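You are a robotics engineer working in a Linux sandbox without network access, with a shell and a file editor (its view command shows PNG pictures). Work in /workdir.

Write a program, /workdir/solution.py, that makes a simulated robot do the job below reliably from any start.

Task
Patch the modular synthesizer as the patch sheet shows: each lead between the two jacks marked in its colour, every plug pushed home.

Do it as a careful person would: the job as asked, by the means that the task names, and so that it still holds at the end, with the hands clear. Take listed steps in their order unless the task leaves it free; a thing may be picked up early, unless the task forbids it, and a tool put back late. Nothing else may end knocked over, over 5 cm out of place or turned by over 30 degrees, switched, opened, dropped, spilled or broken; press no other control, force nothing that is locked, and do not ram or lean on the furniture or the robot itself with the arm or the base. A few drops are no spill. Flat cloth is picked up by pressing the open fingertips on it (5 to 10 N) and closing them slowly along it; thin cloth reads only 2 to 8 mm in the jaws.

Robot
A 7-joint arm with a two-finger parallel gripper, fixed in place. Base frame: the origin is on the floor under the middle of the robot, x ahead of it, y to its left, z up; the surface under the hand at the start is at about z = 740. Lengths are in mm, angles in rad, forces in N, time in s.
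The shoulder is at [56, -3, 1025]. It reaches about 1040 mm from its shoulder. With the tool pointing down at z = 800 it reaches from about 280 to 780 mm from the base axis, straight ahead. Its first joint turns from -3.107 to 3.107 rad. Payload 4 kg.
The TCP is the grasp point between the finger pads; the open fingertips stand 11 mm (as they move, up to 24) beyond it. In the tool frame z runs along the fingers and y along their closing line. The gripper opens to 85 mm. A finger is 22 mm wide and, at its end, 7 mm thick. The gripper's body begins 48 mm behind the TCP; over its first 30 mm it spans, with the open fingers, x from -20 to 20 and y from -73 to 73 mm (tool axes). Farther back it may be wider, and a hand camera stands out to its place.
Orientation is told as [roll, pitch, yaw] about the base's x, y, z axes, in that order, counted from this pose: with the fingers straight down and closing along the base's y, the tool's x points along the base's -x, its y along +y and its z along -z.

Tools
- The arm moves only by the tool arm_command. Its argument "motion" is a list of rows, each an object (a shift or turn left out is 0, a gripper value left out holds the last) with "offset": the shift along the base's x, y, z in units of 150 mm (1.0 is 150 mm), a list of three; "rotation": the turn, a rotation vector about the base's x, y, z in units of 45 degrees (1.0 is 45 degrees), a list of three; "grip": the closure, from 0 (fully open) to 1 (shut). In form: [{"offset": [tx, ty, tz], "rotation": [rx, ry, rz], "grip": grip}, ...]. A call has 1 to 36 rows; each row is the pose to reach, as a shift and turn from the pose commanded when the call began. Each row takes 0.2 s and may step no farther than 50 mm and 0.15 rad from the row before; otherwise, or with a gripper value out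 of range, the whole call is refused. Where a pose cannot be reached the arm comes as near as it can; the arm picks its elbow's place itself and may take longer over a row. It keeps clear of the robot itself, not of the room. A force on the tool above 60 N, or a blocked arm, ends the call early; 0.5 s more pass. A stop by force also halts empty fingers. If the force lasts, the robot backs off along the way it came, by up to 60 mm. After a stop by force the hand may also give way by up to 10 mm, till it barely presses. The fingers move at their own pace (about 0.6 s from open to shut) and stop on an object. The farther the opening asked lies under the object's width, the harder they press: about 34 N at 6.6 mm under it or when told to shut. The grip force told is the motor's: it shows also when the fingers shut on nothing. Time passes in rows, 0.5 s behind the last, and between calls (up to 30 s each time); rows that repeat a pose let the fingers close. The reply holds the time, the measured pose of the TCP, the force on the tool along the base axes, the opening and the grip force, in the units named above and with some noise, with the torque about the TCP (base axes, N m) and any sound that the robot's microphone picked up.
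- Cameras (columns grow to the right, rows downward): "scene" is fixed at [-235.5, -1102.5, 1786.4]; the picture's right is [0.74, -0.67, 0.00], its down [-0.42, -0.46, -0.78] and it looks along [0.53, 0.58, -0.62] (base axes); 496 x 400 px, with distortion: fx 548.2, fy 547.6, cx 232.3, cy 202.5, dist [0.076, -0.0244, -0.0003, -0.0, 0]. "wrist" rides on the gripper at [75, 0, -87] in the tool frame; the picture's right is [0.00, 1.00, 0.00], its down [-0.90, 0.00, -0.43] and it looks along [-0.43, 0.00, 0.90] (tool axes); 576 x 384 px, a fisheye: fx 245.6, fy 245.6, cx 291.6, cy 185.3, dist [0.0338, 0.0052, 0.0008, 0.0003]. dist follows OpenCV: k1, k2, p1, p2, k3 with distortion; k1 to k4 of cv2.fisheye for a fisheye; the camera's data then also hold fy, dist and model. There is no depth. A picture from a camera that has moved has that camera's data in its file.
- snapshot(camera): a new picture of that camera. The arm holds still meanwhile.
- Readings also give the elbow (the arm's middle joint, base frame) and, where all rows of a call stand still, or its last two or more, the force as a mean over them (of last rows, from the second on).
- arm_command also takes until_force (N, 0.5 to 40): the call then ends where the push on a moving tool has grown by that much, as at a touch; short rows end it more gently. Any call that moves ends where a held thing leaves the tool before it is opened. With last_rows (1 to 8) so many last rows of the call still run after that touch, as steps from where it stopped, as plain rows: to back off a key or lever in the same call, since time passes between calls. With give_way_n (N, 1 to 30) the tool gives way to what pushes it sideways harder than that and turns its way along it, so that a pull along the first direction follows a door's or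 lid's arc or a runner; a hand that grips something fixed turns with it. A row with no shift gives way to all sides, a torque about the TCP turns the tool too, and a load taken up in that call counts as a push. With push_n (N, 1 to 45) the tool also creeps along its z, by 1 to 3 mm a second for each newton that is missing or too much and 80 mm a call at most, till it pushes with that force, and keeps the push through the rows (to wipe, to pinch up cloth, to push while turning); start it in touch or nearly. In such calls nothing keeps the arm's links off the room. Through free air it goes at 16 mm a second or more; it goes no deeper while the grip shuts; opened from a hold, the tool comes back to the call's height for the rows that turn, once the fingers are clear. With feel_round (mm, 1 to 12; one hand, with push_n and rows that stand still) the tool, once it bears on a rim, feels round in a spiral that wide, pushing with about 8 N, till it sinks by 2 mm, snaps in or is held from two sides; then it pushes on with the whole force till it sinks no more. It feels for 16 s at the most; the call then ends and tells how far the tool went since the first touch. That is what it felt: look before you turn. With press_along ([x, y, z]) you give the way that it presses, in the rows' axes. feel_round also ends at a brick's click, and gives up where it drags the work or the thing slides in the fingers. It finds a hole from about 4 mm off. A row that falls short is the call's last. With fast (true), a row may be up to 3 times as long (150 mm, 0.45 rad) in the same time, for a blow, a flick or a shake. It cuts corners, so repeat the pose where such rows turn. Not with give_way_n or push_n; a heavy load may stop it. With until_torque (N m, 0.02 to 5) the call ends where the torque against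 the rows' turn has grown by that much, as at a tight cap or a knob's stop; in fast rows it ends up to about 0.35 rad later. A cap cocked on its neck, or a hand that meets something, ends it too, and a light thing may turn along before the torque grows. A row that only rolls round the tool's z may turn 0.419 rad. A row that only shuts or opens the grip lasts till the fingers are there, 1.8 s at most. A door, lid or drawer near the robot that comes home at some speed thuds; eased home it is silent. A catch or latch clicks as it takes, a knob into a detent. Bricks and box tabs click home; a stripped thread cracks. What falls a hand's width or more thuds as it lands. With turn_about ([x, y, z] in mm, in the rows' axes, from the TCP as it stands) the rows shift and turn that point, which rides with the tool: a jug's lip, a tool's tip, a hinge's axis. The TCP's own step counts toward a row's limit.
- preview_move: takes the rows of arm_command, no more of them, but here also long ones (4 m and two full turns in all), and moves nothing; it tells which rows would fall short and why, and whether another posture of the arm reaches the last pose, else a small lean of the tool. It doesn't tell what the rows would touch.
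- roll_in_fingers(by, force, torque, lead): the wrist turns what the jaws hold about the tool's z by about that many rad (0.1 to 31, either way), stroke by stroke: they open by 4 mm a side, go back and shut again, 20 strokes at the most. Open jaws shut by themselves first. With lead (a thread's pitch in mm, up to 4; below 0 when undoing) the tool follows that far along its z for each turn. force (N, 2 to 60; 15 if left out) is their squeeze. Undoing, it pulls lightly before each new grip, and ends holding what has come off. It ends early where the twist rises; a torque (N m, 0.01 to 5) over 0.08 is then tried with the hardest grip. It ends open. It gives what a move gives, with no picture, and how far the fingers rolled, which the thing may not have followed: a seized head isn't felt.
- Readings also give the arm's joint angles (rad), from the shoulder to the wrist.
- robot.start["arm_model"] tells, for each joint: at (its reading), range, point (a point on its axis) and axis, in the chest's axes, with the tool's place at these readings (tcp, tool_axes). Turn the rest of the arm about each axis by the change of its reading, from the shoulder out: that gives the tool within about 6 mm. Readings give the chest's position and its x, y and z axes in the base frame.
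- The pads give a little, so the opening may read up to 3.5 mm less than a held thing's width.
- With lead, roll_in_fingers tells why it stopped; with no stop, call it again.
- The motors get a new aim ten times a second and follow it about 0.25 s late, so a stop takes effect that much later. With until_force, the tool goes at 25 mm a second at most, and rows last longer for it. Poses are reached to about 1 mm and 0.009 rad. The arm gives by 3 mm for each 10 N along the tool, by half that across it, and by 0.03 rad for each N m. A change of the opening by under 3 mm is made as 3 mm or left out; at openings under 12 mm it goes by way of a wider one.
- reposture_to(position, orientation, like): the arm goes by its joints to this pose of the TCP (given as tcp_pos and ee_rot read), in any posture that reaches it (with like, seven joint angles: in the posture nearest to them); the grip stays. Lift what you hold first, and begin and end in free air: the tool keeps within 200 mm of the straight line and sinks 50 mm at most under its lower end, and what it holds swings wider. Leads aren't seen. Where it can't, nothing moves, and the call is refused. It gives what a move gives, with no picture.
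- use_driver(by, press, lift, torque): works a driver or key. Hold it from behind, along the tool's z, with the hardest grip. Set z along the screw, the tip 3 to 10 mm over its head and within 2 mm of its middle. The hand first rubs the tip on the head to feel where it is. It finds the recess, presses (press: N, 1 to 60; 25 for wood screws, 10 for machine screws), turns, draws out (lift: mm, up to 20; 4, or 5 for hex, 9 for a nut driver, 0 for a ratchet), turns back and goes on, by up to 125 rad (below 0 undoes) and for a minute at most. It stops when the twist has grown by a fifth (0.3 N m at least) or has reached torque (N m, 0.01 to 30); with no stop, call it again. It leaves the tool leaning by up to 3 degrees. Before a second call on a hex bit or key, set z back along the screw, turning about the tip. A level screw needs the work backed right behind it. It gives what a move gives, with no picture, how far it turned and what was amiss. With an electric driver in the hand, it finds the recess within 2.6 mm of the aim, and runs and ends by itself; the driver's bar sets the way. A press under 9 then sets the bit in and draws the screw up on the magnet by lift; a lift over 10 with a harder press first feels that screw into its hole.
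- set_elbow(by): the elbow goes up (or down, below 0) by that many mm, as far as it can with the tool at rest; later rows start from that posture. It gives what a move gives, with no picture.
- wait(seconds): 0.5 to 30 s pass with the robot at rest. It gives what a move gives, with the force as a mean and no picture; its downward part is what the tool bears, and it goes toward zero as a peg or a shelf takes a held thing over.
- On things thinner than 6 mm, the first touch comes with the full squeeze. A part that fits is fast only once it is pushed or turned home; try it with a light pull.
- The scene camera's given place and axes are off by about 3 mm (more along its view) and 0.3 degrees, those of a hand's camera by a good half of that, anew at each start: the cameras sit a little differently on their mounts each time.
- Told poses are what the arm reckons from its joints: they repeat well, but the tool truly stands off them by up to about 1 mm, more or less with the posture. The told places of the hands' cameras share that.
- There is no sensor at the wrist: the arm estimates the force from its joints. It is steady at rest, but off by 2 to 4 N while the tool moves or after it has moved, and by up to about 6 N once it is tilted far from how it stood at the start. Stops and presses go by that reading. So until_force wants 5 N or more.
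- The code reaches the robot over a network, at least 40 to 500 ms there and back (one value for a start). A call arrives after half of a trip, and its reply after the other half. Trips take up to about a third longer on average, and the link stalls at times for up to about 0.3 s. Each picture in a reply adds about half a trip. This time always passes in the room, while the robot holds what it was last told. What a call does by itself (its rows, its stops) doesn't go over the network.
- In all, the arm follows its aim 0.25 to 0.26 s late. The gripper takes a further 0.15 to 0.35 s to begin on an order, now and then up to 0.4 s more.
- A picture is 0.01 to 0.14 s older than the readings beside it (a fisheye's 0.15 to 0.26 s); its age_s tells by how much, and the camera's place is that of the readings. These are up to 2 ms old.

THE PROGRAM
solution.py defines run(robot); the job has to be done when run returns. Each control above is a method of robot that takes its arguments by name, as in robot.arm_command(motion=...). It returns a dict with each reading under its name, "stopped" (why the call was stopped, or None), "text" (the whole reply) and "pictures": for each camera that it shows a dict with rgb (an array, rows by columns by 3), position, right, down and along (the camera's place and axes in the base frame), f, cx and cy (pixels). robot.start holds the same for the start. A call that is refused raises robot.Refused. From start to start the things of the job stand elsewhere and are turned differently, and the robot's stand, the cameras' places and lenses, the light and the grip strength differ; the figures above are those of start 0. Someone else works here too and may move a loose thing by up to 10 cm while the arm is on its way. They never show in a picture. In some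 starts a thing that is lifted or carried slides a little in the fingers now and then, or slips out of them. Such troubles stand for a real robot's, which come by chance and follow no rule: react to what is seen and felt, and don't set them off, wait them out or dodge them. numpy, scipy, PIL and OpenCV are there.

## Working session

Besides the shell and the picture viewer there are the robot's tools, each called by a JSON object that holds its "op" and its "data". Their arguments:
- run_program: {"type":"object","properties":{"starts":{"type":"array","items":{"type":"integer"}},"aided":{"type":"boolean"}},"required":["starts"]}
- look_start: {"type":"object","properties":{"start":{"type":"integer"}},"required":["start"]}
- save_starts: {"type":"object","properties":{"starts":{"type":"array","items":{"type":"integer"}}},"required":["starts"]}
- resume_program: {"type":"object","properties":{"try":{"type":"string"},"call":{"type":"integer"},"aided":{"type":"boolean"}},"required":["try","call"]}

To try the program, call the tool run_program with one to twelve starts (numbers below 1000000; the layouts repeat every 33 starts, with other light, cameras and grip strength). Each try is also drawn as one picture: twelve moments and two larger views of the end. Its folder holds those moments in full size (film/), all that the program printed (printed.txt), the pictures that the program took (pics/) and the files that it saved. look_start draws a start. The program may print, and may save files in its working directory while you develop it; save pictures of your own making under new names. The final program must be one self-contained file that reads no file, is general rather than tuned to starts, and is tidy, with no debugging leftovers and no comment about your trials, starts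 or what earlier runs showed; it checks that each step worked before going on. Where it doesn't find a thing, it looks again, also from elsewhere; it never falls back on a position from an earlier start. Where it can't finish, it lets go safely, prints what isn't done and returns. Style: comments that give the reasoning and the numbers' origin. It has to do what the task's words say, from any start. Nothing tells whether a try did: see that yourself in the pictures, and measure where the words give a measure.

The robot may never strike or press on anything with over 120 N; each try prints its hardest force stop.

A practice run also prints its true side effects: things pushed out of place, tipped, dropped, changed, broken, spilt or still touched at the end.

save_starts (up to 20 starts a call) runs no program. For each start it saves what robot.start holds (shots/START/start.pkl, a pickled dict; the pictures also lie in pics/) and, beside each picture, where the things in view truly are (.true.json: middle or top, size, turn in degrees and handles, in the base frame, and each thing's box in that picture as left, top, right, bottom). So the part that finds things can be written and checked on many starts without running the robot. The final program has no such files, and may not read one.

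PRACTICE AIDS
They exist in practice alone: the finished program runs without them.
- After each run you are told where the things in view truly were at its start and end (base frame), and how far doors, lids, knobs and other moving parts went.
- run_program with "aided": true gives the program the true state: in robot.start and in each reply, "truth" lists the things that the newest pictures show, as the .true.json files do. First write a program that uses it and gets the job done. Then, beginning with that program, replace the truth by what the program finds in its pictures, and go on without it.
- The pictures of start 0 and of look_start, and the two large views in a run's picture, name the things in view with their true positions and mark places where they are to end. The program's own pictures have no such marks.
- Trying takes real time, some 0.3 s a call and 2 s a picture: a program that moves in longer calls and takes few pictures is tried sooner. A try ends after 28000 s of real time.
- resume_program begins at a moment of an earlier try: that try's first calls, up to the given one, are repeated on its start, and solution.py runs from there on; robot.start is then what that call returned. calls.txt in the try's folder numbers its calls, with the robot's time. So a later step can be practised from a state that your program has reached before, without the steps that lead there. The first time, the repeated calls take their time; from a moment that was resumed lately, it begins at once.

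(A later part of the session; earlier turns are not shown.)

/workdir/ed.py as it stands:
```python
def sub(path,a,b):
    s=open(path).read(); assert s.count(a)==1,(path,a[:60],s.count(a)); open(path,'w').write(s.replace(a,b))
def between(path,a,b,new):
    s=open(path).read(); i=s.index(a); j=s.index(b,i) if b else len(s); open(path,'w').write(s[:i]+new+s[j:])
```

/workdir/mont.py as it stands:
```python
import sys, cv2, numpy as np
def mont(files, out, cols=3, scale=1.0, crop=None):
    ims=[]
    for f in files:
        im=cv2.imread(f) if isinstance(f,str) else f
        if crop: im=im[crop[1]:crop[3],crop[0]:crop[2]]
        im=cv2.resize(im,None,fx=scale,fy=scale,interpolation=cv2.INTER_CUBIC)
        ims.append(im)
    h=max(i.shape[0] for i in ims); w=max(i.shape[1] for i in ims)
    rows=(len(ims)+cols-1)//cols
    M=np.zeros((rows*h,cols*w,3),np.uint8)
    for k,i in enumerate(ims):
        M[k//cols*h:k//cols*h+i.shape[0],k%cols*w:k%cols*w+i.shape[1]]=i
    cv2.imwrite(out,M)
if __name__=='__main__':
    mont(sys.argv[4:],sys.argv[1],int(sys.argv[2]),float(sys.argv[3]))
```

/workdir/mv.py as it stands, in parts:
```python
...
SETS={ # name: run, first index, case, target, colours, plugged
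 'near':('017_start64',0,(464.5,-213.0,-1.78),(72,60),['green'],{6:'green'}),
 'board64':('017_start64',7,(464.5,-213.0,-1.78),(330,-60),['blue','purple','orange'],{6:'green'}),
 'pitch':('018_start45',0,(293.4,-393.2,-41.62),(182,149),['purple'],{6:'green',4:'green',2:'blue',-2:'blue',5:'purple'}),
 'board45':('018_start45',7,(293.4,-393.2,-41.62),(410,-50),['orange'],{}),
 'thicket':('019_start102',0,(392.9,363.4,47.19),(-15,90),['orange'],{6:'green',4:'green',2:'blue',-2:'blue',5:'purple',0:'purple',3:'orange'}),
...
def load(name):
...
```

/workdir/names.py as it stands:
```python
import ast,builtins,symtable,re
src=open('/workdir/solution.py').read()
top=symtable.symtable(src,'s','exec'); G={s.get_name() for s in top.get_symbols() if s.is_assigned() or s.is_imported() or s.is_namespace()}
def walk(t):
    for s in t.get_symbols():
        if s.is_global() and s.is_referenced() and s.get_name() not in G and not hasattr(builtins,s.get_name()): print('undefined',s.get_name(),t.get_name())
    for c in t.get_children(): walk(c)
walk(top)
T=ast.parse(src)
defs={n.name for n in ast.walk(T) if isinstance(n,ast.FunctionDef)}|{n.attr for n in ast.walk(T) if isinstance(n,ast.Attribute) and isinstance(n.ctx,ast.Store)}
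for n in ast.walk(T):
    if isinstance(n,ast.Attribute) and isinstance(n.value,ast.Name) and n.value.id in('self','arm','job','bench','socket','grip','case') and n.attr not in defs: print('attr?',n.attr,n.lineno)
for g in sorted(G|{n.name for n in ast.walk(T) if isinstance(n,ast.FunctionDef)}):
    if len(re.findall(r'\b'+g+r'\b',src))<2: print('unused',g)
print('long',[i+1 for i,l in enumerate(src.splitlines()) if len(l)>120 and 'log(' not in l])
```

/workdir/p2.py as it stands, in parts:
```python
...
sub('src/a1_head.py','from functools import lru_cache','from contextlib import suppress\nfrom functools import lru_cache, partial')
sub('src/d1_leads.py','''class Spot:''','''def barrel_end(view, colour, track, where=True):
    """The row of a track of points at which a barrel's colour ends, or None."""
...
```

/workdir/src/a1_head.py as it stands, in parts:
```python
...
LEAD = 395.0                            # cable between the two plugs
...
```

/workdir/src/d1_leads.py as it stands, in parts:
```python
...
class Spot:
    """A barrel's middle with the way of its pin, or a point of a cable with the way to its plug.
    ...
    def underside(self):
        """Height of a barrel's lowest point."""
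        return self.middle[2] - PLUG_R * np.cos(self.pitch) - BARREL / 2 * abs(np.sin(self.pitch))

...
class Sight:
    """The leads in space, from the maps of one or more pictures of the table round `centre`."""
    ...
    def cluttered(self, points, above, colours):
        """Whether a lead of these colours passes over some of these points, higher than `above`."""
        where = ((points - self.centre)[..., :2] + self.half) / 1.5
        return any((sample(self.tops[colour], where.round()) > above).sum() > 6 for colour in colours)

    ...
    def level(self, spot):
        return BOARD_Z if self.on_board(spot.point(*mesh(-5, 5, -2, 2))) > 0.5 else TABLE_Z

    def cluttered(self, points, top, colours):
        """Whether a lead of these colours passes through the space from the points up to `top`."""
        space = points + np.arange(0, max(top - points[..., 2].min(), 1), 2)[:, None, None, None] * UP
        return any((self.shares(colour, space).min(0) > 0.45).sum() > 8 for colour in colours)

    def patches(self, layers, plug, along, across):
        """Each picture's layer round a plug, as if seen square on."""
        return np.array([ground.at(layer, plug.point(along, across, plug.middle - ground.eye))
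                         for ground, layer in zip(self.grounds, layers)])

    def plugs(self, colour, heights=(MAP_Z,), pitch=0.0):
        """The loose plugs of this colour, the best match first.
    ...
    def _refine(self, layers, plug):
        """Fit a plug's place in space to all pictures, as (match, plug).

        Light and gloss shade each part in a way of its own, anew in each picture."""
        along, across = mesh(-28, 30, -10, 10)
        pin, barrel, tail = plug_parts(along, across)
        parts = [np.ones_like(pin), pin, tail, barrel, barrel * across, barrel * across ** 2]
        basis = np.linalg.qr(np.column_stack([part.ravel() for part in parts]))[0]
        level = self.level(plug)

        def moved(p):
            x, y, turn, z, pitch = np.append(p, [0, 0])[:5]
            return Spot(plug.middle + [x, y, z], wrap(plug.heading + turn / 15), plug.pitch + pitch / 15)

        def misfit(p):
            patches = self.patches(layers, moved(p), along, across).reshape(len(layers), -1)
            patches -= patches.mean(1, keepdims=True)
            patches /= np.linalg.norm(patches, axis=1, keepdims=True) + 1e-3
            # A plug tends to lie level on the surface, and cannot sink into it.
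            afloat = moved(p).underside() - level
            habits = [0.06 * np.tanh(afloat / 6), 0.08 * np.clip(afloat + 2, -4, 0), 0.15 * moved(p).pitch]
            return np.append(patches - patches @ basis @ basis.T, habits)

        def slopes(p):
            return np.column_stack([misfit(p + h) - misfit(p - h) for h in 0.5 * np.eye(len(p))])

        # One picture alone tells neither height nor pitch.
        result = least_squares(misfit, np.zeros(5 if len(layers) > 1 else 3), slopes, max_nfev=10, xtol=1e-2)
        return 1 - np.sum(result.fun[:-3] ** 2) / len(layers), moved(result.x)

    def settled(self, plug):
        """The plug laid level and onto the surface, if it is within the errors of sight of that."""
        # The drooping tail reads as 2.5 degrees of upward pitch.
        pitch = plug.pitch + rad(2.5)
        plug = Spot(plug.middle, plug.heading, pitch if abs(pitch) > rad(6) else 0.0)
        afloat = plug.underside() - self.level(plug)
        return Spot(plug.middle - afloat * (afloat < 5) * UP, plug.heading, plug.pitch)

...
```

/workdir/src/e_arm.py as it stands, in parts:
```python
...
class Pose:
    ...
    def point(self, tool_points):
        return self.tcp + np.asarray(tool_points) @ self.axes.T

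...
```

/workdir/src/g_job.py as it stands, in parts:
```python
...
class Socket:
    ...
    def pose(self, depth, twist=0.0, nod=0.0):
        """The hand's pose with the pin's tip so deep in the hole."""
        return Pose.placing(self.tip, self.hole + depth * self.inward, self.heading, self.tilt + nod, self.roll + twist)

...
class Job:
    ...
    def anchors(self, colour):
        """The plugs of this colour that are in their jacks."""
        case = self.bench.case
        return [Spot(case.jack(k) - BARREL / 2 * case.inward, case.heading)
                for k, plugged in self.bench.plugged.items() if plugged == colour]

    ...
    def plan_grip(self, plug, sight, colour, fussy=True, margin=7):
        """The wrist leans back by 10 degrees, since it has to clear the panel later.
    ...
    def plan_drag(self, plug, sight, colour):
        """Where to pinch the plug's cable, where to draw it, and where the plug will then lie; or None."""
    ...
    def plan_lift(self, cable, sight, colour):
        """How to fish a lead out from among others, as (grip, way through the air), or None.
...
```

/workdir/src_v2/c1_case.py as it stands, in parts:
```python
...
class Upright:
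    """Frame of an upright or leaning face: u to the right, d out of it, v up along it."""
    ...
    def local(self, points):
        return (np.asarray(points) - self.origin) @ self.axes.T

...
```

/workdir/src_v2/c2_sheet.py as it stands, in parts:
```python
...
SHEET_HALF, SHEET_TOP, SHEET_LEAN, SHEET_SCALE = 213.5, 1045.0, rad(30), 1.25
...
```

```bash
cd /workdir && sed -n 255,330p src/g_job.py; cat src/a0_log.py src/a1_head.py src/a2_hand.py; cat t4.py; cat mv.py; cat ed.py
```

```text
            key = (*(trailing[:2] / 6).round(), round(heading / 0.15))
            if key not in tried:
                tried[key] = self.plan_grip(sight.settled(Spot(trailing - 8 * UP, heading)), sight, colour, margin=16)
            if tried[key] and not sight.cluttered(start.point(*mesh(-length - 12, 0, -12, 12)), TABLE_Z, moored):
                drawn = Pose(end, heading, grip.tilt)
                if self.fits(drawn, 10) and self.fits(drawn.shifted((start.middle - end) / 2), 8):
                    return grip, drawn, trailing
        return None

    def plan_lift(self, cable, sight, colour):
        """How to fish a lead out from among others, as (grip, way through the air), or None.

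        `cable` lists spots with their distance from the loose plug. The pinched cable
        is lifted, swung out beside the case, and laid down toward its other end."""
        case, anchors = self.bench.case, self.anchors(colour)
        for width, (used, spot) in product((19, 10), sorted(cable, key=lambda item: abs(item[0] - 50))):
            grips = self.plan_pinches(spot, sight, colour, width) if 15 < used < 230 else []
            if not grips:
                continue
            pinch = grips[0].pose
            u, d, z = case.local(anchors[0].point(-22) if anchors else pinch.tips)
            side, high = np.sign(u) or 1, min(830 + used, 960)
            span = np.sqrt(max((LEAD - used - 40) ** 2 - (110 - d) ** 2 - (high - 40 - z) ** 2, 0))
            far = np.clip(u + side * span, -260, 260)
            heading = case.heading - side * rad(35)
            out = Pose(case.point(far, 110, high - 40), heading)
            down = Pose(out.tips - 0.4 * used * unit(heading), heading).at_height(770 + 0.15 * used)
            up = pinch.shifted(-max(0, 110 - case.local(pinch.tips)[1]) * case.inward).at_height(high)
            return grips[0], [pinch.raised(30), up, out, down]
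        return None

    # -- Handling --
    def hover(self, grip):
        arm, pose = self.arm, grip.pose.raised(42)
        if np.linalg.norm(arm.aim.tips - pose.tips) > 20:
            arm.move(self.aloft(), pose.at_height(CARRY_Z), opening=OPENING)
        arm.move(pose, step=22, hold=1, opening=OPENING)

    def touch_down(self, grip):
        """Lower the open fingers past the grip; returns the height at which they are stopped, or None."""
        arm = self.arm
        arm.move(grip.pose.raised(28), grip.pose.raised(grip.depth + 6), step=12)
        lowest = max(grip.pose.tips[2] - 12, TABLE_Z - 4)
        return arm.pose.tips[2] if arm.move(grip.pose.at_height(lowest), step=3, until_force=7) else None

    def pinch(self, grip):
        arm = self.arm
        self.hover(grip)
        touch = self.touch_down(grip) or TABLE_Z
        # Closing brings the fingertips half a millimetre lower.
        arm.move(grip.pose.at_height(max(touch + 0.5, grip.pose.tips[2])))
        arm.move(opening=0)
        log(f"pinched {arm.width} at {self.bench.case.local(grip.spot.middle).round()} touch {touch:.1f}")
        if not 1 < arm.width < 4.8:
            self.in_vain.append(grip.spot.middle)
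            raise Trouble(f"the fingers closed to {arm.width:.1f} mm, not on one cable")

    def drag(self, grip, drawn):
        log(f"drag to {self.bench.case.local(drawn.tips).round()}")
        self.pinch(grip)
        self.arm.move(self.arm.aim.raised(6), drawn, step=14)
        self.let_go()

    def fish_out(self, colour, plugs, sight):
        """Lift a lead whose plug is hidden or hemmed in out into the open; true if it was moved."""
        case, anchors = self.bench.case, self.anchors(colour)
        cable = [(5 * i, spot) for plug in plugs for i, spot in enumerate(sight.cable(colour, plug, 200))]
        plan = self.plan_lift(cable, sight, colour)
        if plan is None and anchors:
            sight = self.look_down(anchors[0].point(-80))
            cable = [(LEAD - 5 * i, Spot(spot.middle, spot.heading + np.pi, -spot.pitch))
                     for i, spot in enumerate(sight.cable(colour, anchors[0], LEAD))]
            plan = self.plan_lift(cable, sight, colour)
        if plan is None:
            return False
        grip, way = plan
LOG = []


def log(r):
    if isinstance(r, dict):
        import numpy as np
        r = "   t=%.1f p=%s f=%s w=%.1f j=%s %s %s" % (r["t"], r["tcp_pos"], r["force"], r["grip_width"], np.round(r["joint angles"], 1).tolist(), r["stopped"] or "",
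            " ".join(l for l in r["text"].splitlines() if l.split(":")[0] not in ("t", "tcp_pos", "ee_rot", "force", "wrist_torque", "grip_width", "gripper_force", "joint angles", "elbow", "chest position", "chest axes", "stopped") and not l.startswith("joints allow"))[:260])
    with open("log.txt", "a") as f:
        f.write(str(r) + "\n")


from contextlib import suppress
from functools import cached_property, lru_cache, partial
from itertools import combinations, permutations, product

import numpy as np
import cv2
from scipy.optimize import least_squares, linear_sum_assignment
from scipy.spatial.transform import Rotation

UP = np.array([0.0, 0.0, 1.0])
rad = np.radians

# ---- Dimensions (mm), measured in rectified hand-camera pictures ----------
TABLE_Z, BOARD_Z = 740.0, 748.0
PIN, BARREL, BOOT = 14.0, 28.0, 8.0     # a plug's three parts, from its tip
PLUG_R = 5.5
LEAD = 395.0                            # cable between the two plugs
# Five 64 mm modules; the 15 jacks zigzag between two rows. Jack k (-7..7) is
# k pitches right of the panel's middle, odd ones in the upper row.
JACKS = range(-7, 8)
PITCH = 64.0 / 3
LOW_Z, HIGH_Z, KNOB_Z, CASE_TOP = 810.5, 844.5, 778.0, 885.2
OUTPUT_JACKS = (-7, -6, -5, -2, 0, 1, 4, 7)     # these sit on black labels
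CASE_HALF, CASE_DEPTH = 171.0, 130.0


def unit(heading):
    return np.array([np.cos(heading), np.sin(heading), 0.0])


def wrap(angle):
    return (angle + np.pi) % (2 * np.pi) - np.pi


def jack_z(k):
    return HIGH_Z if k % 2 else LOW_Z


def blur(image, sigma, sigma_y=0):
    return cv2.GaussianBlur(image, (0, 0), sigma, sigmaY=sigma_y)


def sample(image, xy, border=cv2.BORDER_CONSTANT):
    """Bilinear look-up at an array of points whose last axis is (x, y)."""
    xy = np.asarray(xy, np.float32)
    flat = xy.reshape(-1, 2)
    count = len(flat)
    grid = np.resize(flat, (-(-count // 1024), 1024, 2))   # remap limits its sides
    values = cv2.remap(image, grid, None, cv2.INTER_LINEAR, borderMode=border)
    depth = image.shape[2:]
    return values.reshape((-1,) + depth)[:count].reshape(xy.shape[:-1] + depth)


def disc(size):
    return cv2.getStructuringElement(cv2.MORPH_ELLIPSE, (size, size))


# ---- The hand's shape (tool frame) ------------------------------------------
CAMERA_AT = np.array([75.0, 0.0, -87.0])
CAMERA_AXES = np.array([[0, 1, 0], [-0.9026, 0, -0.4305], [-0.4305, 0, 0.9026]]).T
FINGERTIP = 24.5        # beyond the TCP, at openings under 30 mm


def finger_parts(opening):
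    """Corners of the convex parts of both fingers and the palm.

    The outlines are those of a parallel linkage with 57 mm links, checked
    against the hand's own image in its camera."""
    gap = opening / 2
    swing = np.arcsin((gap - 4.6) / 57.1)
    tip = FINGERTIP - 57.1 * (1 - np.cos(swing))
    elbow = (30.6 + 31.8 * np.cos(0.59 - swing), -83 + 31.8 * np.sin(0.59 - swing))
    outlines = [
        (11.0, [(gap, tip), (gap + 7, tip), (gap + 12, tip - 13), (gap + 13, tip - 44), (gap, tip - 38)]),
        (13.5, [(gap + 3, tip - 42), (gap + 14, tip - 38), (gap + 31, tip - 46), (gap + 31, tip - 57),
                (gap + 3, tip - 51)]),
        (13.5, [(gap + 21, tip - 54), (gap + 31, tip - 46), (elbow[0] + 6, elbow[1] + 4),
                (elbow[0] + 6, elbow[1] - 6), (elbow[0] - 6, elbow[1] - 6)]),
        (19.5, [(gap + 2, tip - 40), (gap + 14, tip - 40), (19, -76), (6, -76)]),
        (19.5, [(0, -48), (20, -48), (elbow[0], elbow[1]), (37, -92), (0, -92)])]
    return [np.array([(x, side * y, z) for x in (-half, half) for y, z in outline])
            for half, outline in outlines for side in (-1, 1)]


@lru_cache(maxsize=None)
def hand_cloud(opening):
    """Points on and in the whole hand, for clearance checks."""
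    def box(*spans):
        return np.array(list(product(*spans)), float)

    def drum(radius, ends):
        return np.array([radius * unit(angle) + z * UP for angle in rad(np.arange(0, 360, 45)) for z in ends])

    # Camera, its bracket, the module above it, the plug box opposite, palm and wrist.
    parts = finger_parts(opening) + [
        box((58, 100), (-16, 16), (-120, -80)), box((30, 75), (-12, 12), (-125, -100)),
        box((30, 75), (-47, 47), (-175, -138)), box((-58, -35), (-20, 20), (-150, -105)),
        drum(42, (-76, -135)), drum(50, (-135, -210))]
    steps = np.linspace(0, 1, 6)[:, None]
    points = np.concatenate([a + steps * (b - a) for part in parts for a, b in combinations(part, 2)])
    return points[np.unique((points / 3).round(), axis=0, return_index=True)[1]]


from mv import *
import sys
subs=eval(sys.argv[1])
for name in sys.argv[2:] or SETS:
    V,b,P,cols=load(name)
    b.sheet=Upright(*b.case.point(400,-150,0)[:2],b.case.heading,SHEET_LEAN)
    for sub in subs:
      S=Sight([V[i] for i in sub],b,P,190)
      for c in cols:
        t=time.time()
        F=S.plugs(c,np.arange(744,790,3.)); t=time.time()-t
        N=[]
        for m in S.notes:
            if all(m[-1].distance(n[-1].middle)>6 for n in N): N.append(m)
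        print(name,c,sub,'%.1fs'%t,' | '.join('%s%s %s h%.0f p%.1f'%('*'*(m[-1] in F),np.round(m[:-1],2),b.case.local(m[-1].middle).round(1),np.degrees(wrap(m[-1].heading-b.case.heading)),np.degrees(m[-1].pitch)) for m in N[:3]))
from lib import *
BGR={'red':(0,0,255),'pink':(200,150,255),'yellow':(0,220,220),'orange':(0,128,255),'green':(0,200,0),'blue':(255,80,0),'purple':(200,0,160)}
def paint(g,only=None):
    im=np.zeros(g.rgb.shape,np.float32)+60*g.board[...,None]+20*g.seen[...,None]
    for c in BGR:
        if only in (None,c): im+=(g.share[c]*np.where(g.share[c]>.6,1,.5))[...,None]*np.array(BGR[c])
    return im.clip(0,255).astype(np.uint8)
SETS={ # name: run, first index, case, target, colours, plugged
 'near':('017_start64',0,(464.5,-213.0,-1.78),(72,60),['green'],{6:'green'}),
 'board64':('017_start64',7,(464.5,-213.0,-1.78),(330,-60),['blue','purple','orange'],{6:'green'}),
 'pitch':('018_start45',0,(293.4,-393.2,-41.62),(182,149),['purple'],{6:'green',4:'green',2:'blue',-2:'blue',5:'purple'}),
 'board45':('018_start45',7,(293.4,-393.2,-41.62),(410,-50),['orange'],{}),
 'thicket':('019_start102',0,(392.9,363.4,47.19),(-15,90),['orange'],{6:'green',4:'green',2:'blue',-2:'blue',5:'purple',0:'purple',3:'orange'}),
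 'bright':('020_start35',0,(513.1,-421.4,-45.65),(400,-50),['orange'],{}),
 'left35':('020_start35',7,(513.1,-421.4,-45.65),(-290,-50),['red','yellow','pink'],{}),
 'arch35':('020_start35',14,(513.1,-421.4,-45.65),(40,110),['green','blue','purple'],{6:'green',4:'green',2:'blue',-2:'blue',5:'purple',0:'purple'}),
}
def load(name):
    run,i,(x,y,h),t,cols,pl=SETS[name]
    fs=sorted(glob.glob(f'runs/{run}/pics/*_wrist.png'))
    n={'017':14,'018':14,'019':6,'020':21}[run[:3]]
    fs=fs[-n:][i:i+7]
    if n==6: fs=fs[:3]+[fs[0]]+fs[3:]
    b=Bench(); b.case=Upright(x,y,rad(h)); b.plugged=pl
    return [View(loadpic(f)) for f in fs],b,b.case.point(*t,0),cols
def sub(path,a,b):
    s=open(path).read(); assert s.count(a)==1,(path,a[:60],s.count(a)); open(path,'w').write(s.replace(a,b))
def between(path,a,b,new):
    s=open(path).read(); i=s.index(a); j=s.index(b,i) if b else len(s); open(path,'w').write(s[:i]+new+s[j:])
```

```bash
cd /workdir && cat src/b1_view.py src/b2_colour.py src/e_arm.py src/f_bench.py; cat ev.sh mk.sh
```

```text
# ---- Pictures ---------------------------------------------------------------
class View:
    """One picture with its lens model and a mask of the pixels that show the room."""

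    def __init__(self, picture, opening=85.0):
        self.rgb = np.asarray(picture["rgb"], np.float32)
        self.pos = np.array(picture["position"], float)
        axes = np.array([picture["right"], picture["down"], picture["along"]], float).T
        u, _, vt = np.linalg.svd(axes)
        self.axes = u @ vt
        self.focal = np.array([picture["f"], picture.get("fy", picture["f"])])
        self.centre = np.array([picture["cx"], picture["cy"]])
        self.fisheye = picture.get("model") == "fisheye"
        # The scene lens's tangential terms stay under 0.2 px and are left out.
        dist = np.array(picture.get("dist", np.zeros(5)), float)
        self.radial = dist[:4] if self.fisheye else np.array([dist[0], dist[1], dist[4], 0])
        self.grey = np.log(self.rgb.mean(2) + 12)
        rows, cols = self.grey.shape
        self.grid = np.dstack(np.meshgrid(np.arange(cols), np.arange(rows))).astype(float)
        self.clear = np.ones((rows, cols), np.uint8)
        if self.fisheye:
            self.clear[np.linalg.norm(self.grid - self.centre, axis=2) > 1.1 * self.focal[0]] = 0
            self.tool_axes = self.axes @ CAMERA_AXES.T
            self.tcp = self.pos - self.tool_axes @ CAMERA_AT
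            for corners in finger_parts(opening):
                outline = self.pixel(self.tcp + corners @ self.tool_axes.T)
                cv2.fillConvexPoly(self.clear, cv2.convexHull(outline.round().astype(np.int32)), 0)
            self.clear = cv2.erode(self.clear, np.ones((7, 7), np.uint8))

    def _stretch(self, r):
        k, r2 = self.radial, r * r
        return 1 + r2 * (k[0] + r2 * (k[1] + r2 * (k[2] + r2 * k[3])))

    def pixel(self, points):
        q = (np.asarray(points, float) - self.pos) @ self.axes
        side = np.hypot(q[..., 0], q[..., 1]) + 1e-9
        angle = np.arctan2(side, q[..., 2])
        r = angle if self.fisheye else np.tan(np.minimum(angle, 0.9))
        return self.centre + self.focal * q[..., :2] * (r * self._stretch(r) / side)[..., None]

    def ray(self, pixels):
        flat = (np.asarray(pixels, float) - self.centre) / self.focal
        seen = np.linalg.norm(flat, axis=-1) + 1e-9
        r = seen
        for _ in range(6):
            r = seen / self._stretch(r)
        angle = r if self.fisheye else np.arctan(r)
        q = np.concatenate([flat * (np.sin(angle) / seen)[..., None], np.cos(angle)[..., None]], -1)
        return q @ self.axes.T

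    def sees(self, points):
        return sample(self.clear, self.pixel(points)) > 0


# Tints are (log R/G, log B/G), measured on the things themselves in the shade.
TINTS = {"red": (1.0, -0.16), "pink": (0.54, 0.03), "yellow": (0.23, -0.95), "blue": (-0.31, 0.40),
         "orange": (0.62, -0.60), "purple": (0.37, 0.46), "green": (-0.46, -0.44)}
GREY, WOOD = np.array([0.0, -0.03]), np.array([0.25, -0.34])


def tint(rgb):
    level = np.log(rgb + 10)
    return level[..., ::2] - level[..., 1:2]


def off_colour(tints, colour):
    """Distance of tints from a lead's colour, which gloss may pale to about 60 %."""
    way = TINTS[colour] - GREY
    depth = np.clip((tints - GREY) @ way / (way @ way), 0.6, 1.4)
    return np.linalg.norm(tints - GREY - depth[..., None] * way, axis=-1)


# ---- Moving the arm -------------------------------------------------------------
HAND_DOWN = np.diag([-1.0, 1.0, -1.0])      # the tool's axes where ee_rot reads zero
WRIST_BACK = 309.5                          # TCP to wrist centre, from the arm's model


class Trouble(Exception):
    """A step did not go as planned; the caller makes the hand safe and tries anew."""


class Pose:
    """The hand, told by the middle of its fingertips.

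    The fingers close across `heading`, and the camera is on that side. `tilt`
    leans the wrist back from it; `roll` leans the wrist to the right."""

    def __init__(self, tips, heading, tilt=0.0, roll=0.0):
        self.tips, self.heading, self.tilt, self.roll = np.array(tips, float), heading, tilt, roll
        self.axes = Rotation.from_euler("ZXY", [heading, roll, -tilt]).as_matrix() @ np.diag([1.0, -1, -1])
        self.tcp = self.tips - FINGERTIP * self.axes[:, 2]
        self.wrist = self.tcp - WRIST_BACK * self.axes[:, 2]

    @classmethod
    def of_tool(cls, tcp, axes):
        heading, roll, lift = Rotation.from_matrix(axes @ np.diag([1.0, -1, -1])).as_euler("ZXY")
        return cls(tcp + FINGERTIP * axes[:, 2], heading, -lift, roll)

    @classmethod
    def placing(cls, tool_point, target, heading, tilt=0.0, roll=0.0):
        """The pose that brings a point of the tool frame to `target`."""
        pose = cls(np.zeros(3), heading, tilt, roll)
        return pose.shifted(target - pose.point(tool_point))

    def point(self, tool_points):
        return self.tcp + np.asarray(tool_points) @ self.axes.T

    def shifted(self, by):
        return Pose(self.tips + by, self.heading, self.tilt, self.roll)

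    def raised(self, by):
        """Higher by so much, along the way in which the hand is rolled."""
        return self.shifted(by * (UP + np.tan(self.roll) * unit(self.heading - np.pi / 2)))

    def at_height(self, z):
        return self.raised(z - self.tips[2])


class Arm:
    def __init__(self, robot):
        self.robot = robot
        self.opening = 85.0
        self._read(robot.start)
        self.aim = self.pose
        model = robot.start["arm_model"]
        self.shoulder = np.array(robot.start["chest position"]) + [*model["point"][0][:2], 0]

    def _read(self, reply):
        self.reply = reply
        axes = Rotation.from_euler("xyz", reply["ee_rot"]).as_matrix() @ HAND_DOWN
        self.pose = Pose.of_tool(np.array(reply["tcp_pos"], float), axes)
        self.force = np.array(reply["force"], float)
        self.width = reply["grip_width"]
        self.joints = reply["joint angles"]
        log(reply)
        self.heard = " ".join(line for line in reply["text"].splitlines() if line.startswith("heard"))

    def _call(self, control, **arguments):
        try:
            self._read(getattr(self.robot, control)(**arguments))
        except self.robot.Refused as refusal:
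            self.aim = self.pose
            raise Trouble(f"the robot refused a move: {refusal}") from None

    def bearing(self, point):
        return np.arctan2(*(np.asarray(point) - self.shoulder)[1::-1])

    def twist(self, pose):
        """About how far the last joint is turned from its middle at this pose."""
        return wrap(pose.heading - self.bearing(pose.wrist))

    def reaches(self, pose):
        # Links of 421 and 314 mm span 243 to 735 mm within the elbow's range;
        # the last joint ends at 175 degrees. Each bound keeps a margin.
        span = np.linalg.norm(pose.wrist - self.shoulder)
        return 256 < span < 724 and abs(self.twist(pose)) < rad(160)

    def elbow_out(self, pose):
        """With the wrist nearer than a forearm to the point above the shoulder, the elbow flips."""
        return np.linalg.norm(pose.wrist - self.shoulder - 421 * UP) > 330

    def within_reach(self, pose):
        """The pose, shifted on its level where the arm would be overstretched or fold into itself."""
        span = pose.wrist - self.shoulder
        out = np.linalg.norm(span[:2])
        near, far = np.sqrt(np.maximum(np.array([254, 726]) ** 2 - span[2] ** 2, 150 ** 2))
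        return pose.shifted((np.clip(out, near, far) - out) * unit(self.bearing(pose.wrist)))

    def route(self, waypoints, step):
        """Poses at most `step` mm and 0.12 rad apart; the last joint never wraps round."""
        def numbers(pose):
            return np.array([*pose.tips, self.bearing(pose.wrist) + self.twist(pose), pose.tilt, pose.roll])

        poses, last = [self.aim], numbers(self.aim)
        for waypoint in waypoints:
            change = numbers(waypoint) - last
            turn = np.abs(change[3:]).sum()
            count = int(max(1, np.ceil((np.linalg.norm(change[:3]) + FINGERTIP * turn) / step), np.ceil(turn / 0.12)))
            for p in last + np.outer(np.arange(1, count + 1) / count, change):
                pose = self.within_reach(Pose(p[:3], *p[3:]))
                # Keeping within reach can stretch a step beyond what a row may take.
                jump = pose.tcp - poses[-1].tcp
                parts = int(np.linalg.norm(jump) / 48) + 1
                poses += [pose.shifted(-jump * left / parts) for left in reversed(range(parts))]
            last = last + change
        return poses[1:]

    def move(self, *waypoints, step=40.0, opening=None, hold=0, **options):
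        """Go through the waypoints; returns why the robot stopped early, if an option let it."""
        if opening is not None:
            self.opening = opening
        poses = self.route(waypoints or [self.aim], step)
        poses += poses[-1:] * hold
        while poses:
            rows, start = [], self.aim
            while poses and len(rows) < 36:
                turn = Rotation.from_matrix(poses[0].axes @ start.axes.T).as_rotvec()
                if np.linalg.norm(turn) > 2.8:      # a rotation vector jumps at half a turn
                    break
                self.aim = poses.pop(0)
                rows.append({"offset": ((self.aim.tcp - start.tcp) / 150).tolist(),
                             "rotation": (turn / (np.pi / 4)).tolist(), "grip": 1 - self.opening / 85})
            self._call("arm_command", motion=rows, **options)
            stopped = self.reply["stopped"]
            short = np.linalg.norm(self.pose.tips - self.aim.tips) > 16
            if stopped or short or "push_n" in options:
                self.aim = self.pose
            if stopped and ("limit" in stopped or "blocked" in stopped or not options):
                raise Trouble(stopped)
            if stopped or "push_n" in options:
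                return stopped
            if short:
                raise Trouble("the arm fell short of its aim")
        return None

    def unwind(self, pose):
        """Go by the joints to `pose`, elbow up and the last joint near its middle."""
        bearing = self.bearing(pose.wrist)
        like = [bearing, 0.3, 0.0, 1.7, 0.0, 1.1, self.twist(pose)]
        orientation = Rotation.from_matrix(pose.axes @ HAND_DOWN).as_euler("xyz")
        self._call("reposture_to", position=pose.tcp.tolist(), orientation=orientation.tolist(),
                   like=[float(angle) for angle in like])
        self.aim = self.pose

    def look(self, camera="wrist"):
        view = View(self.robot.snapshot(camera=camera)["pictures"][camera], self.width)
        if view.fisheye:
            # At rest in free air, the hand is where it was told to be: renew the
            # book-keeping of the commanded pose, which each stop blurs a little.
            self.aim = self.pose = Pose.of_tool(view.tcp, view.tool_axes)
        return view


# ---- What stands on the table ---------------------------------------------------
class Bench:
    def __init__(self):
        self.case = self.sheet = None
        self.plugged = {}       # jack: colour

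    def blocks(self):
        """Everything tall, as boxes (frame, low corner, high corner)."""
        blocks = [(self.case, (-CASE_HALF, -CASE_DEPTH, TABLE_Z), (CASE_HALF, 0, CASE_TOP)),
                  (self.case, (-153, 0, KNOB_Z - 10), (153, 16, KNOB_Z + 10))]
        blocks += [(self.case, (k * PITCH - PLUG_R, 0, jack_z(k) - PLUG_R),
                    (k * PITCH + PLUG_R, BARREL + 2 * BOOT, jack_z(k) + PLUG_R)) for k in self.plugged]
        if self.sheet:
            blocks.append((self.sheet, (-SHEET_HALF, -30, TABLE_Z), (SHEET_HALF, 0, SHEET_TOP)))
        return blocks

    def solids(self):
        """Corners of what hides the ground, 5 mm wider for the errors of sight, and of the floor."""
        solids = [frame.point(*np.array(list(product(*zip(np.subtract(low, 5), np.add(high, 5))))).T)
                  for frame, low, high in self.blocks()]
        return solids + [self.case.point(*np.array(list(product((-2000, 2000), (TABLE_FRONT, 2000), [BOARD_Z]))).T)]

    def distance(self, points):
        """How near the nearest of these points comes to anything tall."""
        gaps = []
        for frame, low, high in self.blocks():
            local = frame.local(np.atleast_2d(points))
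            gaps.append(np.square(np.clip(local, low, high) - local).sum(1).min() ** 0.5)
        return min(gaps)

    def clearance(self, pose, opening):
        return self.distance(pose.point(hand_cloud(opening))) if self.distance(pose.tcp) < 230 else np.inf

    def find_case(self, view):
        """Search a whole picture for the panel; true where it is found."""
        score, face = sweep(view, PANEL, np.zeros(3), rad(np.arange(-75, 76, 3)), np.arange(330, 850, 5))
        return self.track_case(view, face)

    def track_case(self, view, near=None):
        """Renew the case's place from a picture; true where the panel matches."""
        leads = np.linalg.norm(tint(blur(view.rgb, 1)) - GREY, axis=2) > 0.42
        usable = cv2.dilate(leads.astype(np.uint8), np.ones((5, 5))) == 0 if view.fisheye else None
        score, face = align(view, PANEL, near or self.case, 165, 792, CASE_TOP + 4, usable,
                            (3.0, 1.5, 0.7) if view.fisheye else (1.5, 0.7))
        log(f"case {score:.2f} {face.xy.round(1)} {np.degrees(face.heading):.2f}")
        if score > 0.62:
            self.case = face
        return score > 0.62


#!/bin/bash
# compact event list
grep -v '^   t' $1/log.txt | grep -v '^case' | awk '/^====/{printf "\n%s ",$0; next} {printf "| %s ",$0}' | sed 's/  */ /g; s/\[ /[/g; s/heard: //g; s/hover moved/hm/g; s/level [0-9.]*//g; s/seat ahead \[[^]]*\]/S/g; s/rise [^|]*middle/m/g; s/ tilt 10 roll 0//g; s/| room 3.0 lean \[10. 0.\] //g'; echo
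#!/bin/bash
cd /workdir; cat src/*.py $1 > solution.py
```

```bash
cd /workdir && python3 - <<'E'
from ed import *
between('src/d1_leads.py','    def cluttered(self, points, top, colours):','    def patches(','')
sub('src/d1_leads.py','''        level = self.level(plug)

        def moved(p):''','''        level = self.level(plug)
        start = np.zeros(5 if len(layers) > 1 else 3)       # one picture alone tells neither height nor pitch
        start[3:4] = max(level - plug.underside(), 0)

        def moved(p):''')
sub('src/d1_leads.py','''        # One picture alone tells neither height nor pitch.
        result = least_squares(misfit, np.zeros(5 if len(layers) > 1 else 3), slopes, max_nfev=10, xtol=1e-2)''','''        result = least_squares(misfit, start, slopes, max_nfev=10, xtol=1e-2)''')
E
./mk.sh; python3 names.py; timeout 550 python3 t4.py '((1,2,6),)' 2>&1 | cut -c1-260
```

```text
unused LOG
unused run
long [7, 8]
near green (1, 2, 6) 1.8s *[ 0.98  0.73  0.06  9.22  2.45 -0.  ] [ 78.6  31.8 745.1] h11 p-2.9 | [ 0.86  0.59  0.99  3.22  0.99 -0.56] [132.1 181.6 741.8] h42 p0.2 | [0.67 0.63 0.93 3.16 0.92 0.02] [151.5 203.  745.7] h-136 p-11.1
board64 blue (1, 2, 6) 1.9s *[ 0.99  0.63  0.27  9.31  2.8  -0.17] [325.2 -58.9 752.8] h-3 p-2.5 | *[ 0.99  0.63  0.16  9.15  2.84 -0.15] [295.2 -59.8 752.7] h-3 p-2.0 | [ 0.89  0.55  0.77  2.75  0.92 -0.4 ] [327.   65.5 750.2] h-174 p0.0
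board64 purple (1, 2, 6) 1.8s *[ 0.99  0.69  0.15  9.78  2.79 -0.01] [383.1 -55.8 752.5] h-3 p-2.7 | *[ 0.99  0.73  0.14  9.57  2.58 -0.03] [353.2 -57.4 752.5] h-3 p-1.6 | [ 0.75  0.47  0.82  2.34  0.89 -0.  ] [371.5 139.7 751.3] h164 p-1.5
board64 orange (1, 2, 6) 1.7s *[ 0.96  0.71 -0.01  6.99  2.19  0.48] [411.1 -54.5 751.8] h-3 p-2.9 | *[0.96 0.67 0.09 7.3  2.49 0.52] [441.1 -52.8 751.6] h-4 p-2.4 | [0.71 0.59 0.54 2.98 1.17 0.  ] [397.7 136.3 749.8] h-179 p0.3
pitch purple (1, 2, 6) 1.6s *[ 0.98  0.69  0.08  9.87  2.77 -0.06] [265.7 125.8 759.5] h-78 p3.2 | [ 0.78  0.69  0.84  3.53  1.03 -0.57] [191.9 149.1 751.1] h-67 p14.7 | [ 0.68  0.71  0.72  3.49  0.82 -0.46] [145.1 174.6 744.9] h-64 p3.0
board45 orange (1, 2, 6) 2.1s *[0.93 0.56 0.1  5.6  2.37 0.46] [437.8 -47.7 754.6] h-6 p-0.8 | *[0.92 0.58 0.08 4.79 1.97 0.39] [407.7 -50.  755. ] h-6 p-1.3 | [0.77 0.59 0.81 3.35 1.26 0.06] [426.3 141.8 752.8] h169 p-2.4
thicket orange (1, 2, 6) 1.6s [0.66 0.68 0.29 4.19 1.18 0.09] [-15.8  49.5 762.3] h23 p14.8 | [ 0.45  0.73  0.82  3.71  1.11 -0.  ] [ 95.  158.2 767.1] h-136 p0.2 | [ 0.42  0.73  0.65  3.44  1.19 -0.21] [ 73.6 134.8 788. ] h-130 p0.8
bright orange (1, 2, 6) 1.9s *[0.9  0.53 0.12 3.14 1.42 0.51] [418.  -35.3 753.3] h5 p-3.6 | [ 0.89  0.54  0.92  3.05  1.23 -0.52] [387.7  64.4 749.7] h-5 p-0.4 | [ 0.71  0.46  0.11  2.28  0.81 -0.11] [386.2 -50.8 755.8] h11 p-11.0
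left35 red (1, 2, 6) 2.1s *[0.97 0.67 0.   9.   3.   0.41] [-228.4  -25.9  752.5] h-3 p-1.9 | *[ 0.97  0.69 -0.02  8.51  2.73  0.57] [-258.4  -27.7  752.2] h-4 p-2.8 | [ 0.84  0.52  0.8   2.38  1.18 -0.41] [-235.   102.5  749.3] h177 p-0.3
left35 yellow (1, 2, 6) 1.9s *[ 0.94  0.67 -0.01  6.79  1.92  0.57] [-316.5  -31.1  751.9] h-4 p-2.2 | *[ 0.93  0.7  -0.02  6.82  1.78  0.59] [-286.4  -29.4  751.9] h-4 p-2.4 | [0.83 0.67 0.   2.96 0.87 0.  ] [-290.8   73.2  750.4] h-178 p-3.6
left35 pink (1, 2, 6) 1.5s *[0.92 0.71 0.11 8.3  1.98 0.05] [-345.3  -33.2  750.9] h-2 p1.4 | *[ 0.87  0.71  0.09  6.63  1.73 -0.01] [-376.3  -35.   750.1] h1 p1.1 | [ 0.8   0.59  0.83  3.49  1.02 -0.39] [-386.8  130.6  750.4] h175 p-1.4
arch35 green (1, 2, 6) 1.1s [ 0.65  0.81  0.28  2.92  0.9  -0.26] [124.   83.9 791.4] h-19 p-14.5 | [ 0.6   0.91  0.3   3.52  0.6  -0.09] [ 97.3 101.4 789.5] h19 p-15.4 | [ 0.58  0.74  0.56  3.01  0.76 -0.05] [118.9  55.5 760.6] h176 p-3.0
arch35 blue (1, 2, 6) 1.2s [0.68 0.78 0.76 3.72 0.95 0.02] [  5.4 183.7 748.9] h-175 p20.7 | [ 0.63  0.4   0.53  2.55  1.85 -0.14] [ 22.7  98.8 776.1] h-33 p-9.6 | [ 0.61  0.74  0.26  2.82  0.8  -0.05] [ 28.2  91.2 783. ] h-35 p-10.0
arch35 purple (1, 2, 6) 1.2s [0.53 0.73 0.17 3.1  0.84 0.01] [ -8.6 123.8 777.9] h83 p-18.6 | [ 0.53  0.71  0.76  3.03  1.08 -0.38] [ 57.5 104.6 781.1] h118 p-3.7 | [0.46 0.74 0.87 3.37 0.87 0.04] [ 38.  132.8 760.5] h-106 p14.5
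```

```bash
cd /workdir && cat lib.py | head -30; cat > t7.py <<'E'
from mv import *
import sys
class FA(Arm):
    def __init__(s): s.shoulder=np.array([56,-3,1025.])
for name in sys.argv[1:] or SETS:
    V,b,P,cols=load(name)
    b.sheet=Upright(*b.case.point(400,-200,0)[:2],b.case.heading,SHEET_LEAN)
    J=Job.__new__(Job); J.arm=FA(); J.bench=b; J.in_vain=[]
    t=time.time(); S=Sight([V[i] for i in (1,2,6)],b,P-50*b.case.inward,190); print(name,'sight %.1f'%(time.time()-t),end=' ')
    t=time.time(); S.tops; print('tops %.1f'%(time.time()-t))
    L=lambda p: b.case.local(p).round().tolist()
    for c in cols:
        F=[S.settled(p) for p in S.plugs(c,np.arange(744,790,3.))]
        for p in F:
            t=time.time(); g=J.plan_grip(p,S,c); t1=time.time(); d=J.plan_drag(p,S,c); t2=time.time()
            cable=[(5*i,s) for i,s in enumerate(S.cable(c,p,200))]
            l=J.plan_lift(cable,S,c); t3=time.time()
            print('  ',c,L(p.middle),'p%.0f'%np.degrees(p.pitch),'grip',g and round(np.degrees(g.pose.tilt)),'%.1fs'%(t1-t),'drag',d and (L(d[0].spot.middle),L(d[1].tips),L(d[2])),'%.1fs'%(t2-t1),'lift',l and [L(q.tips) for q in l[1]],'%.1fs'%(t3-t2),len(cable))
        if not F and J.anchors(c):
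            a=J.anchors(c)[0]
            cable=[(LEAD-5*i,Spot(s.middle,s.heading+np.pi,-s.pitch)) for i,s in enumerate(S.cable(c,a,LEAD))]
            l=J.plan_lift(cable,S,c)
            print('  ',c,'anchor',len(cable),L(cable[-1][1].middle),l and [L(q.tips) for q in l[1]])
E
timeout 550 python3 t7.py 2>&1 | cut -c1-330
```

```text
import glob,pickle,json,time,os
exec(''.join(open(f).read() for f in sorted(glob.glob('/workdir/src/*.py'))))
def loadpic(png):
    p=json.load(open(png[:-4]+'.json')); p['rgb']=cv2.imread(png)[...,::-1].copy(); return p
def save(f,im): cv2.imwrite(f,np.ascontiguousarray(np.clip(im,0,255).astype(np.uint8)[...,::-1]) if im.ndim==3 else np.clip(im,0,255).astype(np.uint8))
from mont import mont
np.set_printoptions(suppress=True,precision=2,linewidth=200)
near sight 1.3 tops 1.6
   green [79.0, 32.0, 746.0] p0 grip None 0.0s drag ([88.0, 76.0, 741.0], [108.0, 148.0, 754.0], [97.0, 105.0, 754.0]) 0.4s lift [[94.0, 100.0, 762.0], [94.0, 110.0, 880.0], [260.0, 110.0, 840.0], [249.0, 126.0, 778.0]] 0.2s 41
board64 sight 1.2 tops 2.2
   blue [325.0, -59.0, 754.0] p0 grip 10 0.0s drag ([323.0, -14.0, 750.0], [322.0, 16.0, 754.0], [324.0, -29.0, 754.0]) 0.3s lift [[322.0, 11.0, 771.0], [322.0, 110.0, 880.0], [260.0, 110.0, 840.0], [249.0, 126.0, 778.0]] 0.1s 41
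   blue [295.0, -60.0, 754.0] p0 grip 10 0.0s drag ([293.0, -15.0, 750.0], [292.0, 15.0, 754.0], [294.0, -30.0, 754.0]) 0.3s lift [[293.0, 10.0, 772.0], [293.0, 110.0, 880.0], [260.0, 110.0, 840.0], [249.0, 126.0, 778.0]] 0.2s 41
   purple [383.0, -56.0, 754.0] p0 grip 10 0.0s drag ([381.0, -11.0, 750.0], [379.0, 19.0, 754.0], [381.0, -26.0, 754.0]) 0.3s lift [[379.0, 14.0, 770.0], [379.0, 110.0, 880.0], [260.0, 110.0, 840.0], [249.0, 126.0, 778.0]] 0.2s 41
   purple [353.0, -57.0, 754.0] p0 grip 10 0.0s drag ([350.0, -13.0, 751.0], [349.0, 17.0, 754.0], [351.0, -27.0, 754.0]) 0.2s lift [[349.0, 12.0, 771.0], [349.0, 110.0, 880.0], [260.0, 110.0, 840.0], [249.0, 126.0, 778.0]] 0.2s 41
   orange [411.0, -54.0, 754.0] p0 grip None 0.0s drag ([408.0, -10.0, 749.0], [407.0, 20.0, 754.0], [409.0, -24.0, 754.0]) 0.2s lift [[406.0, 15.0, 770.0], [406.0, 110.0, 880.0], [260.0, 110.0, 840.0], [249.0, 126.0, 778.0]] 0.2s 41
   orange [441.0, -53.0, 754.0] p0 grip None 0.0s drag ([437.0, 7.0, 748.0], [426.0, 51.0, 754.0], [436.0, -9.0, 754.0]) 0.2s lift [[437.0, 22.0, 769.0], [437.0, 110.0, 885.0], [260.0, 110.0, 845.0], [247.0, 128.0, 778.0]] 0.1s 41
pitch sight 1.1 tops 2.2
   purple [266.0, 126.0, 760.0] p0 grip 10 0.0s drag ([223.0, 136.0, 761.0], [194.0, 144.0, 754.0], [237.0, 133.0, 754.0]) 0.4s lift [[199.0, 144.0, 781.0], [199.0, 144.0, 880.0], [260.0, 110.0, 840.0], [249.0, 126.0, 778.0]] 0.2s 41
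board45 sight 1.6 tops 2.1
   orange [438.0, -48.0, 754.0] p0 grip 10 0.0s drag ([434.0, -4.0, 752.0], [433.0, 26.0, 754.0], [436.0, -18.0, 754.0]) 0.3s lift [[432.0, 21.0, 774.0], [432.0, 110.0, 880.0], [260.0, 110.0, 840.0], [249.0, 126.0, 778.0]] 0.2s 41
   orange [408.0, -50.0, 754.0] p0 grip 10 0.0s drag ([403.0, -6.0, 753.0], [401.0, 24.0, 754.0], [405.0, -20.0, 754.0]) 0.2s lift [[402.0, 19.0, 773.0], [402.0, 110.0, 880.0], [260.0, 110.0, 840.0], [249.0, 126.0, 778.0]] 0.2s 41
thicket sight 1.3 tops 2.0
   orange anchor 68 [30.0, 102.0, 785.0] [[79.0, 141.0, 803.0], [79.0, 141.0, 955.0], [260.0, 110.0, 915.0], [231.0, 151.0, 789.0]]
bright sight 1.5 tops 2.0
   orange [418.0, -35.0, 754.0] p0 grip 10 0.0s drag ([422.0, 9.0, 750.0], [425.0, 38.0, 754.0], [421.0, -5.0, 754.0]) 0.2s lift [[424.0, 33.0, 771.0], [424.0, 110.0, 880.0], [260.0, 110.0, 840.0], [249.0, 126.0, 778.0]] 0.1s 41
left35 sight 1.3 tops 3.0
   red [-228.0, -26.0, 754.0] p0 grip None 0.0s drag ([-231.0, 18.0, 749.0], [-245.0, 44.0, 754.0], [-234.0, 2.0, 754.0]) 0.3s lift [[-232.0, 38.0, 770.0], [-232.0, 110.0, 875.0], [-260.0, 110.0, 835.0], [-250.0, 125.0, 777.0]] 0.2s 41
   red [-258.0, -28.0, 754.0] p0 grip 10 0.0s drag ([-262.0, 16.0, 749.0], [-263.0, 46.0, 754.0], [-260.0, 2.0, 754.0]) 0.3s lift [[-263.0, 41.0, 771.0], [-263.0, 110.0, 880.0], [-260.0, 110.0, 840.0], [-249.0, 126.0, 778.0]] 0.2s 41
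   yellow [-316.0, -31.0, 754.0] p0 grip 10 0.0s drag ([-319.0, 13.0, 749.0], [-322.0, 43.0, 754.0], [-319.0, -1.0, 754.0]) 0.3s lift [[-322.0, 38.0, 769.0], [-322.0, 110.0, 880.0], [-260.0, 110.0, 840.0], [-249.0, 126.0, 778.0]] 0.2s 41
   yellow [-286.0, -29.0, 754.0] p0 grip 10 0.0s drag ([-289.0, 15.0, 749.0], [-290.0, 45.0, 754.0], [-288.0, 1.0, 754.0]) 0.3s lift [[-291.0, 39.0, 770.0], [-291.0, 110.0, 880.0], [-260.0, 110.0, 840.0], [-249.0, 126.0, 778.0]] 0.2s 22
   pink [-344.0, -33.0, 754.0] p0 grip 10 0.0s drag ([-347.0, 11.0, 749.0], [-348.0, 41.0, 754.0], [-346.0, -3.0, 754.0]) 0.2s lift [[-349.0, 36.0, 771.0], [-349.0, 110.0, 880.0], [-260.0, 110.0, 840.0], [-249.0, 126.0, 778.0]] 0.2s 41
   pink [-375.0, -35.0, 754.0] p0 grip 10 0.0s drag ([-378.0, 9.0, 749.0], [-379.0, 39.0, 754.0], [-377.0, -5.0, 754.0]) 0.2s lift [[-379.0, 34.0, 771.0], [-379.0, 110.0, 880.0], [-260.0, 110.0, 840.0], [-249.0, 126.0, 778.0]] 0.2s 41
arch35 sight 1.2 tops 2.3
   green anchor 80 [85.0, 41.0, 809.0] [[125.0, 169.0, 781.0], [125.0, 169.0, 960.0], [260.0, 110.0, 920.0], [227.0, 158.0, 792.0]]
   blue anchor 80 [-43.0, 45.0, 810.0] [[-35.0, 87.0, 818.0], [-35.0, 110.0, 875.0], [260.0, 110.0, 835.0], [250.0, 125.0, 777.0]]
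   purple anchor 80 [0.0, 37.0, 810.0] [[-10.0, 85.0, 837.0], [-10.0, 110.0, 880.0], [260.0, 110.0, 840.0], [249.0, 126.0, 778.0]]
```

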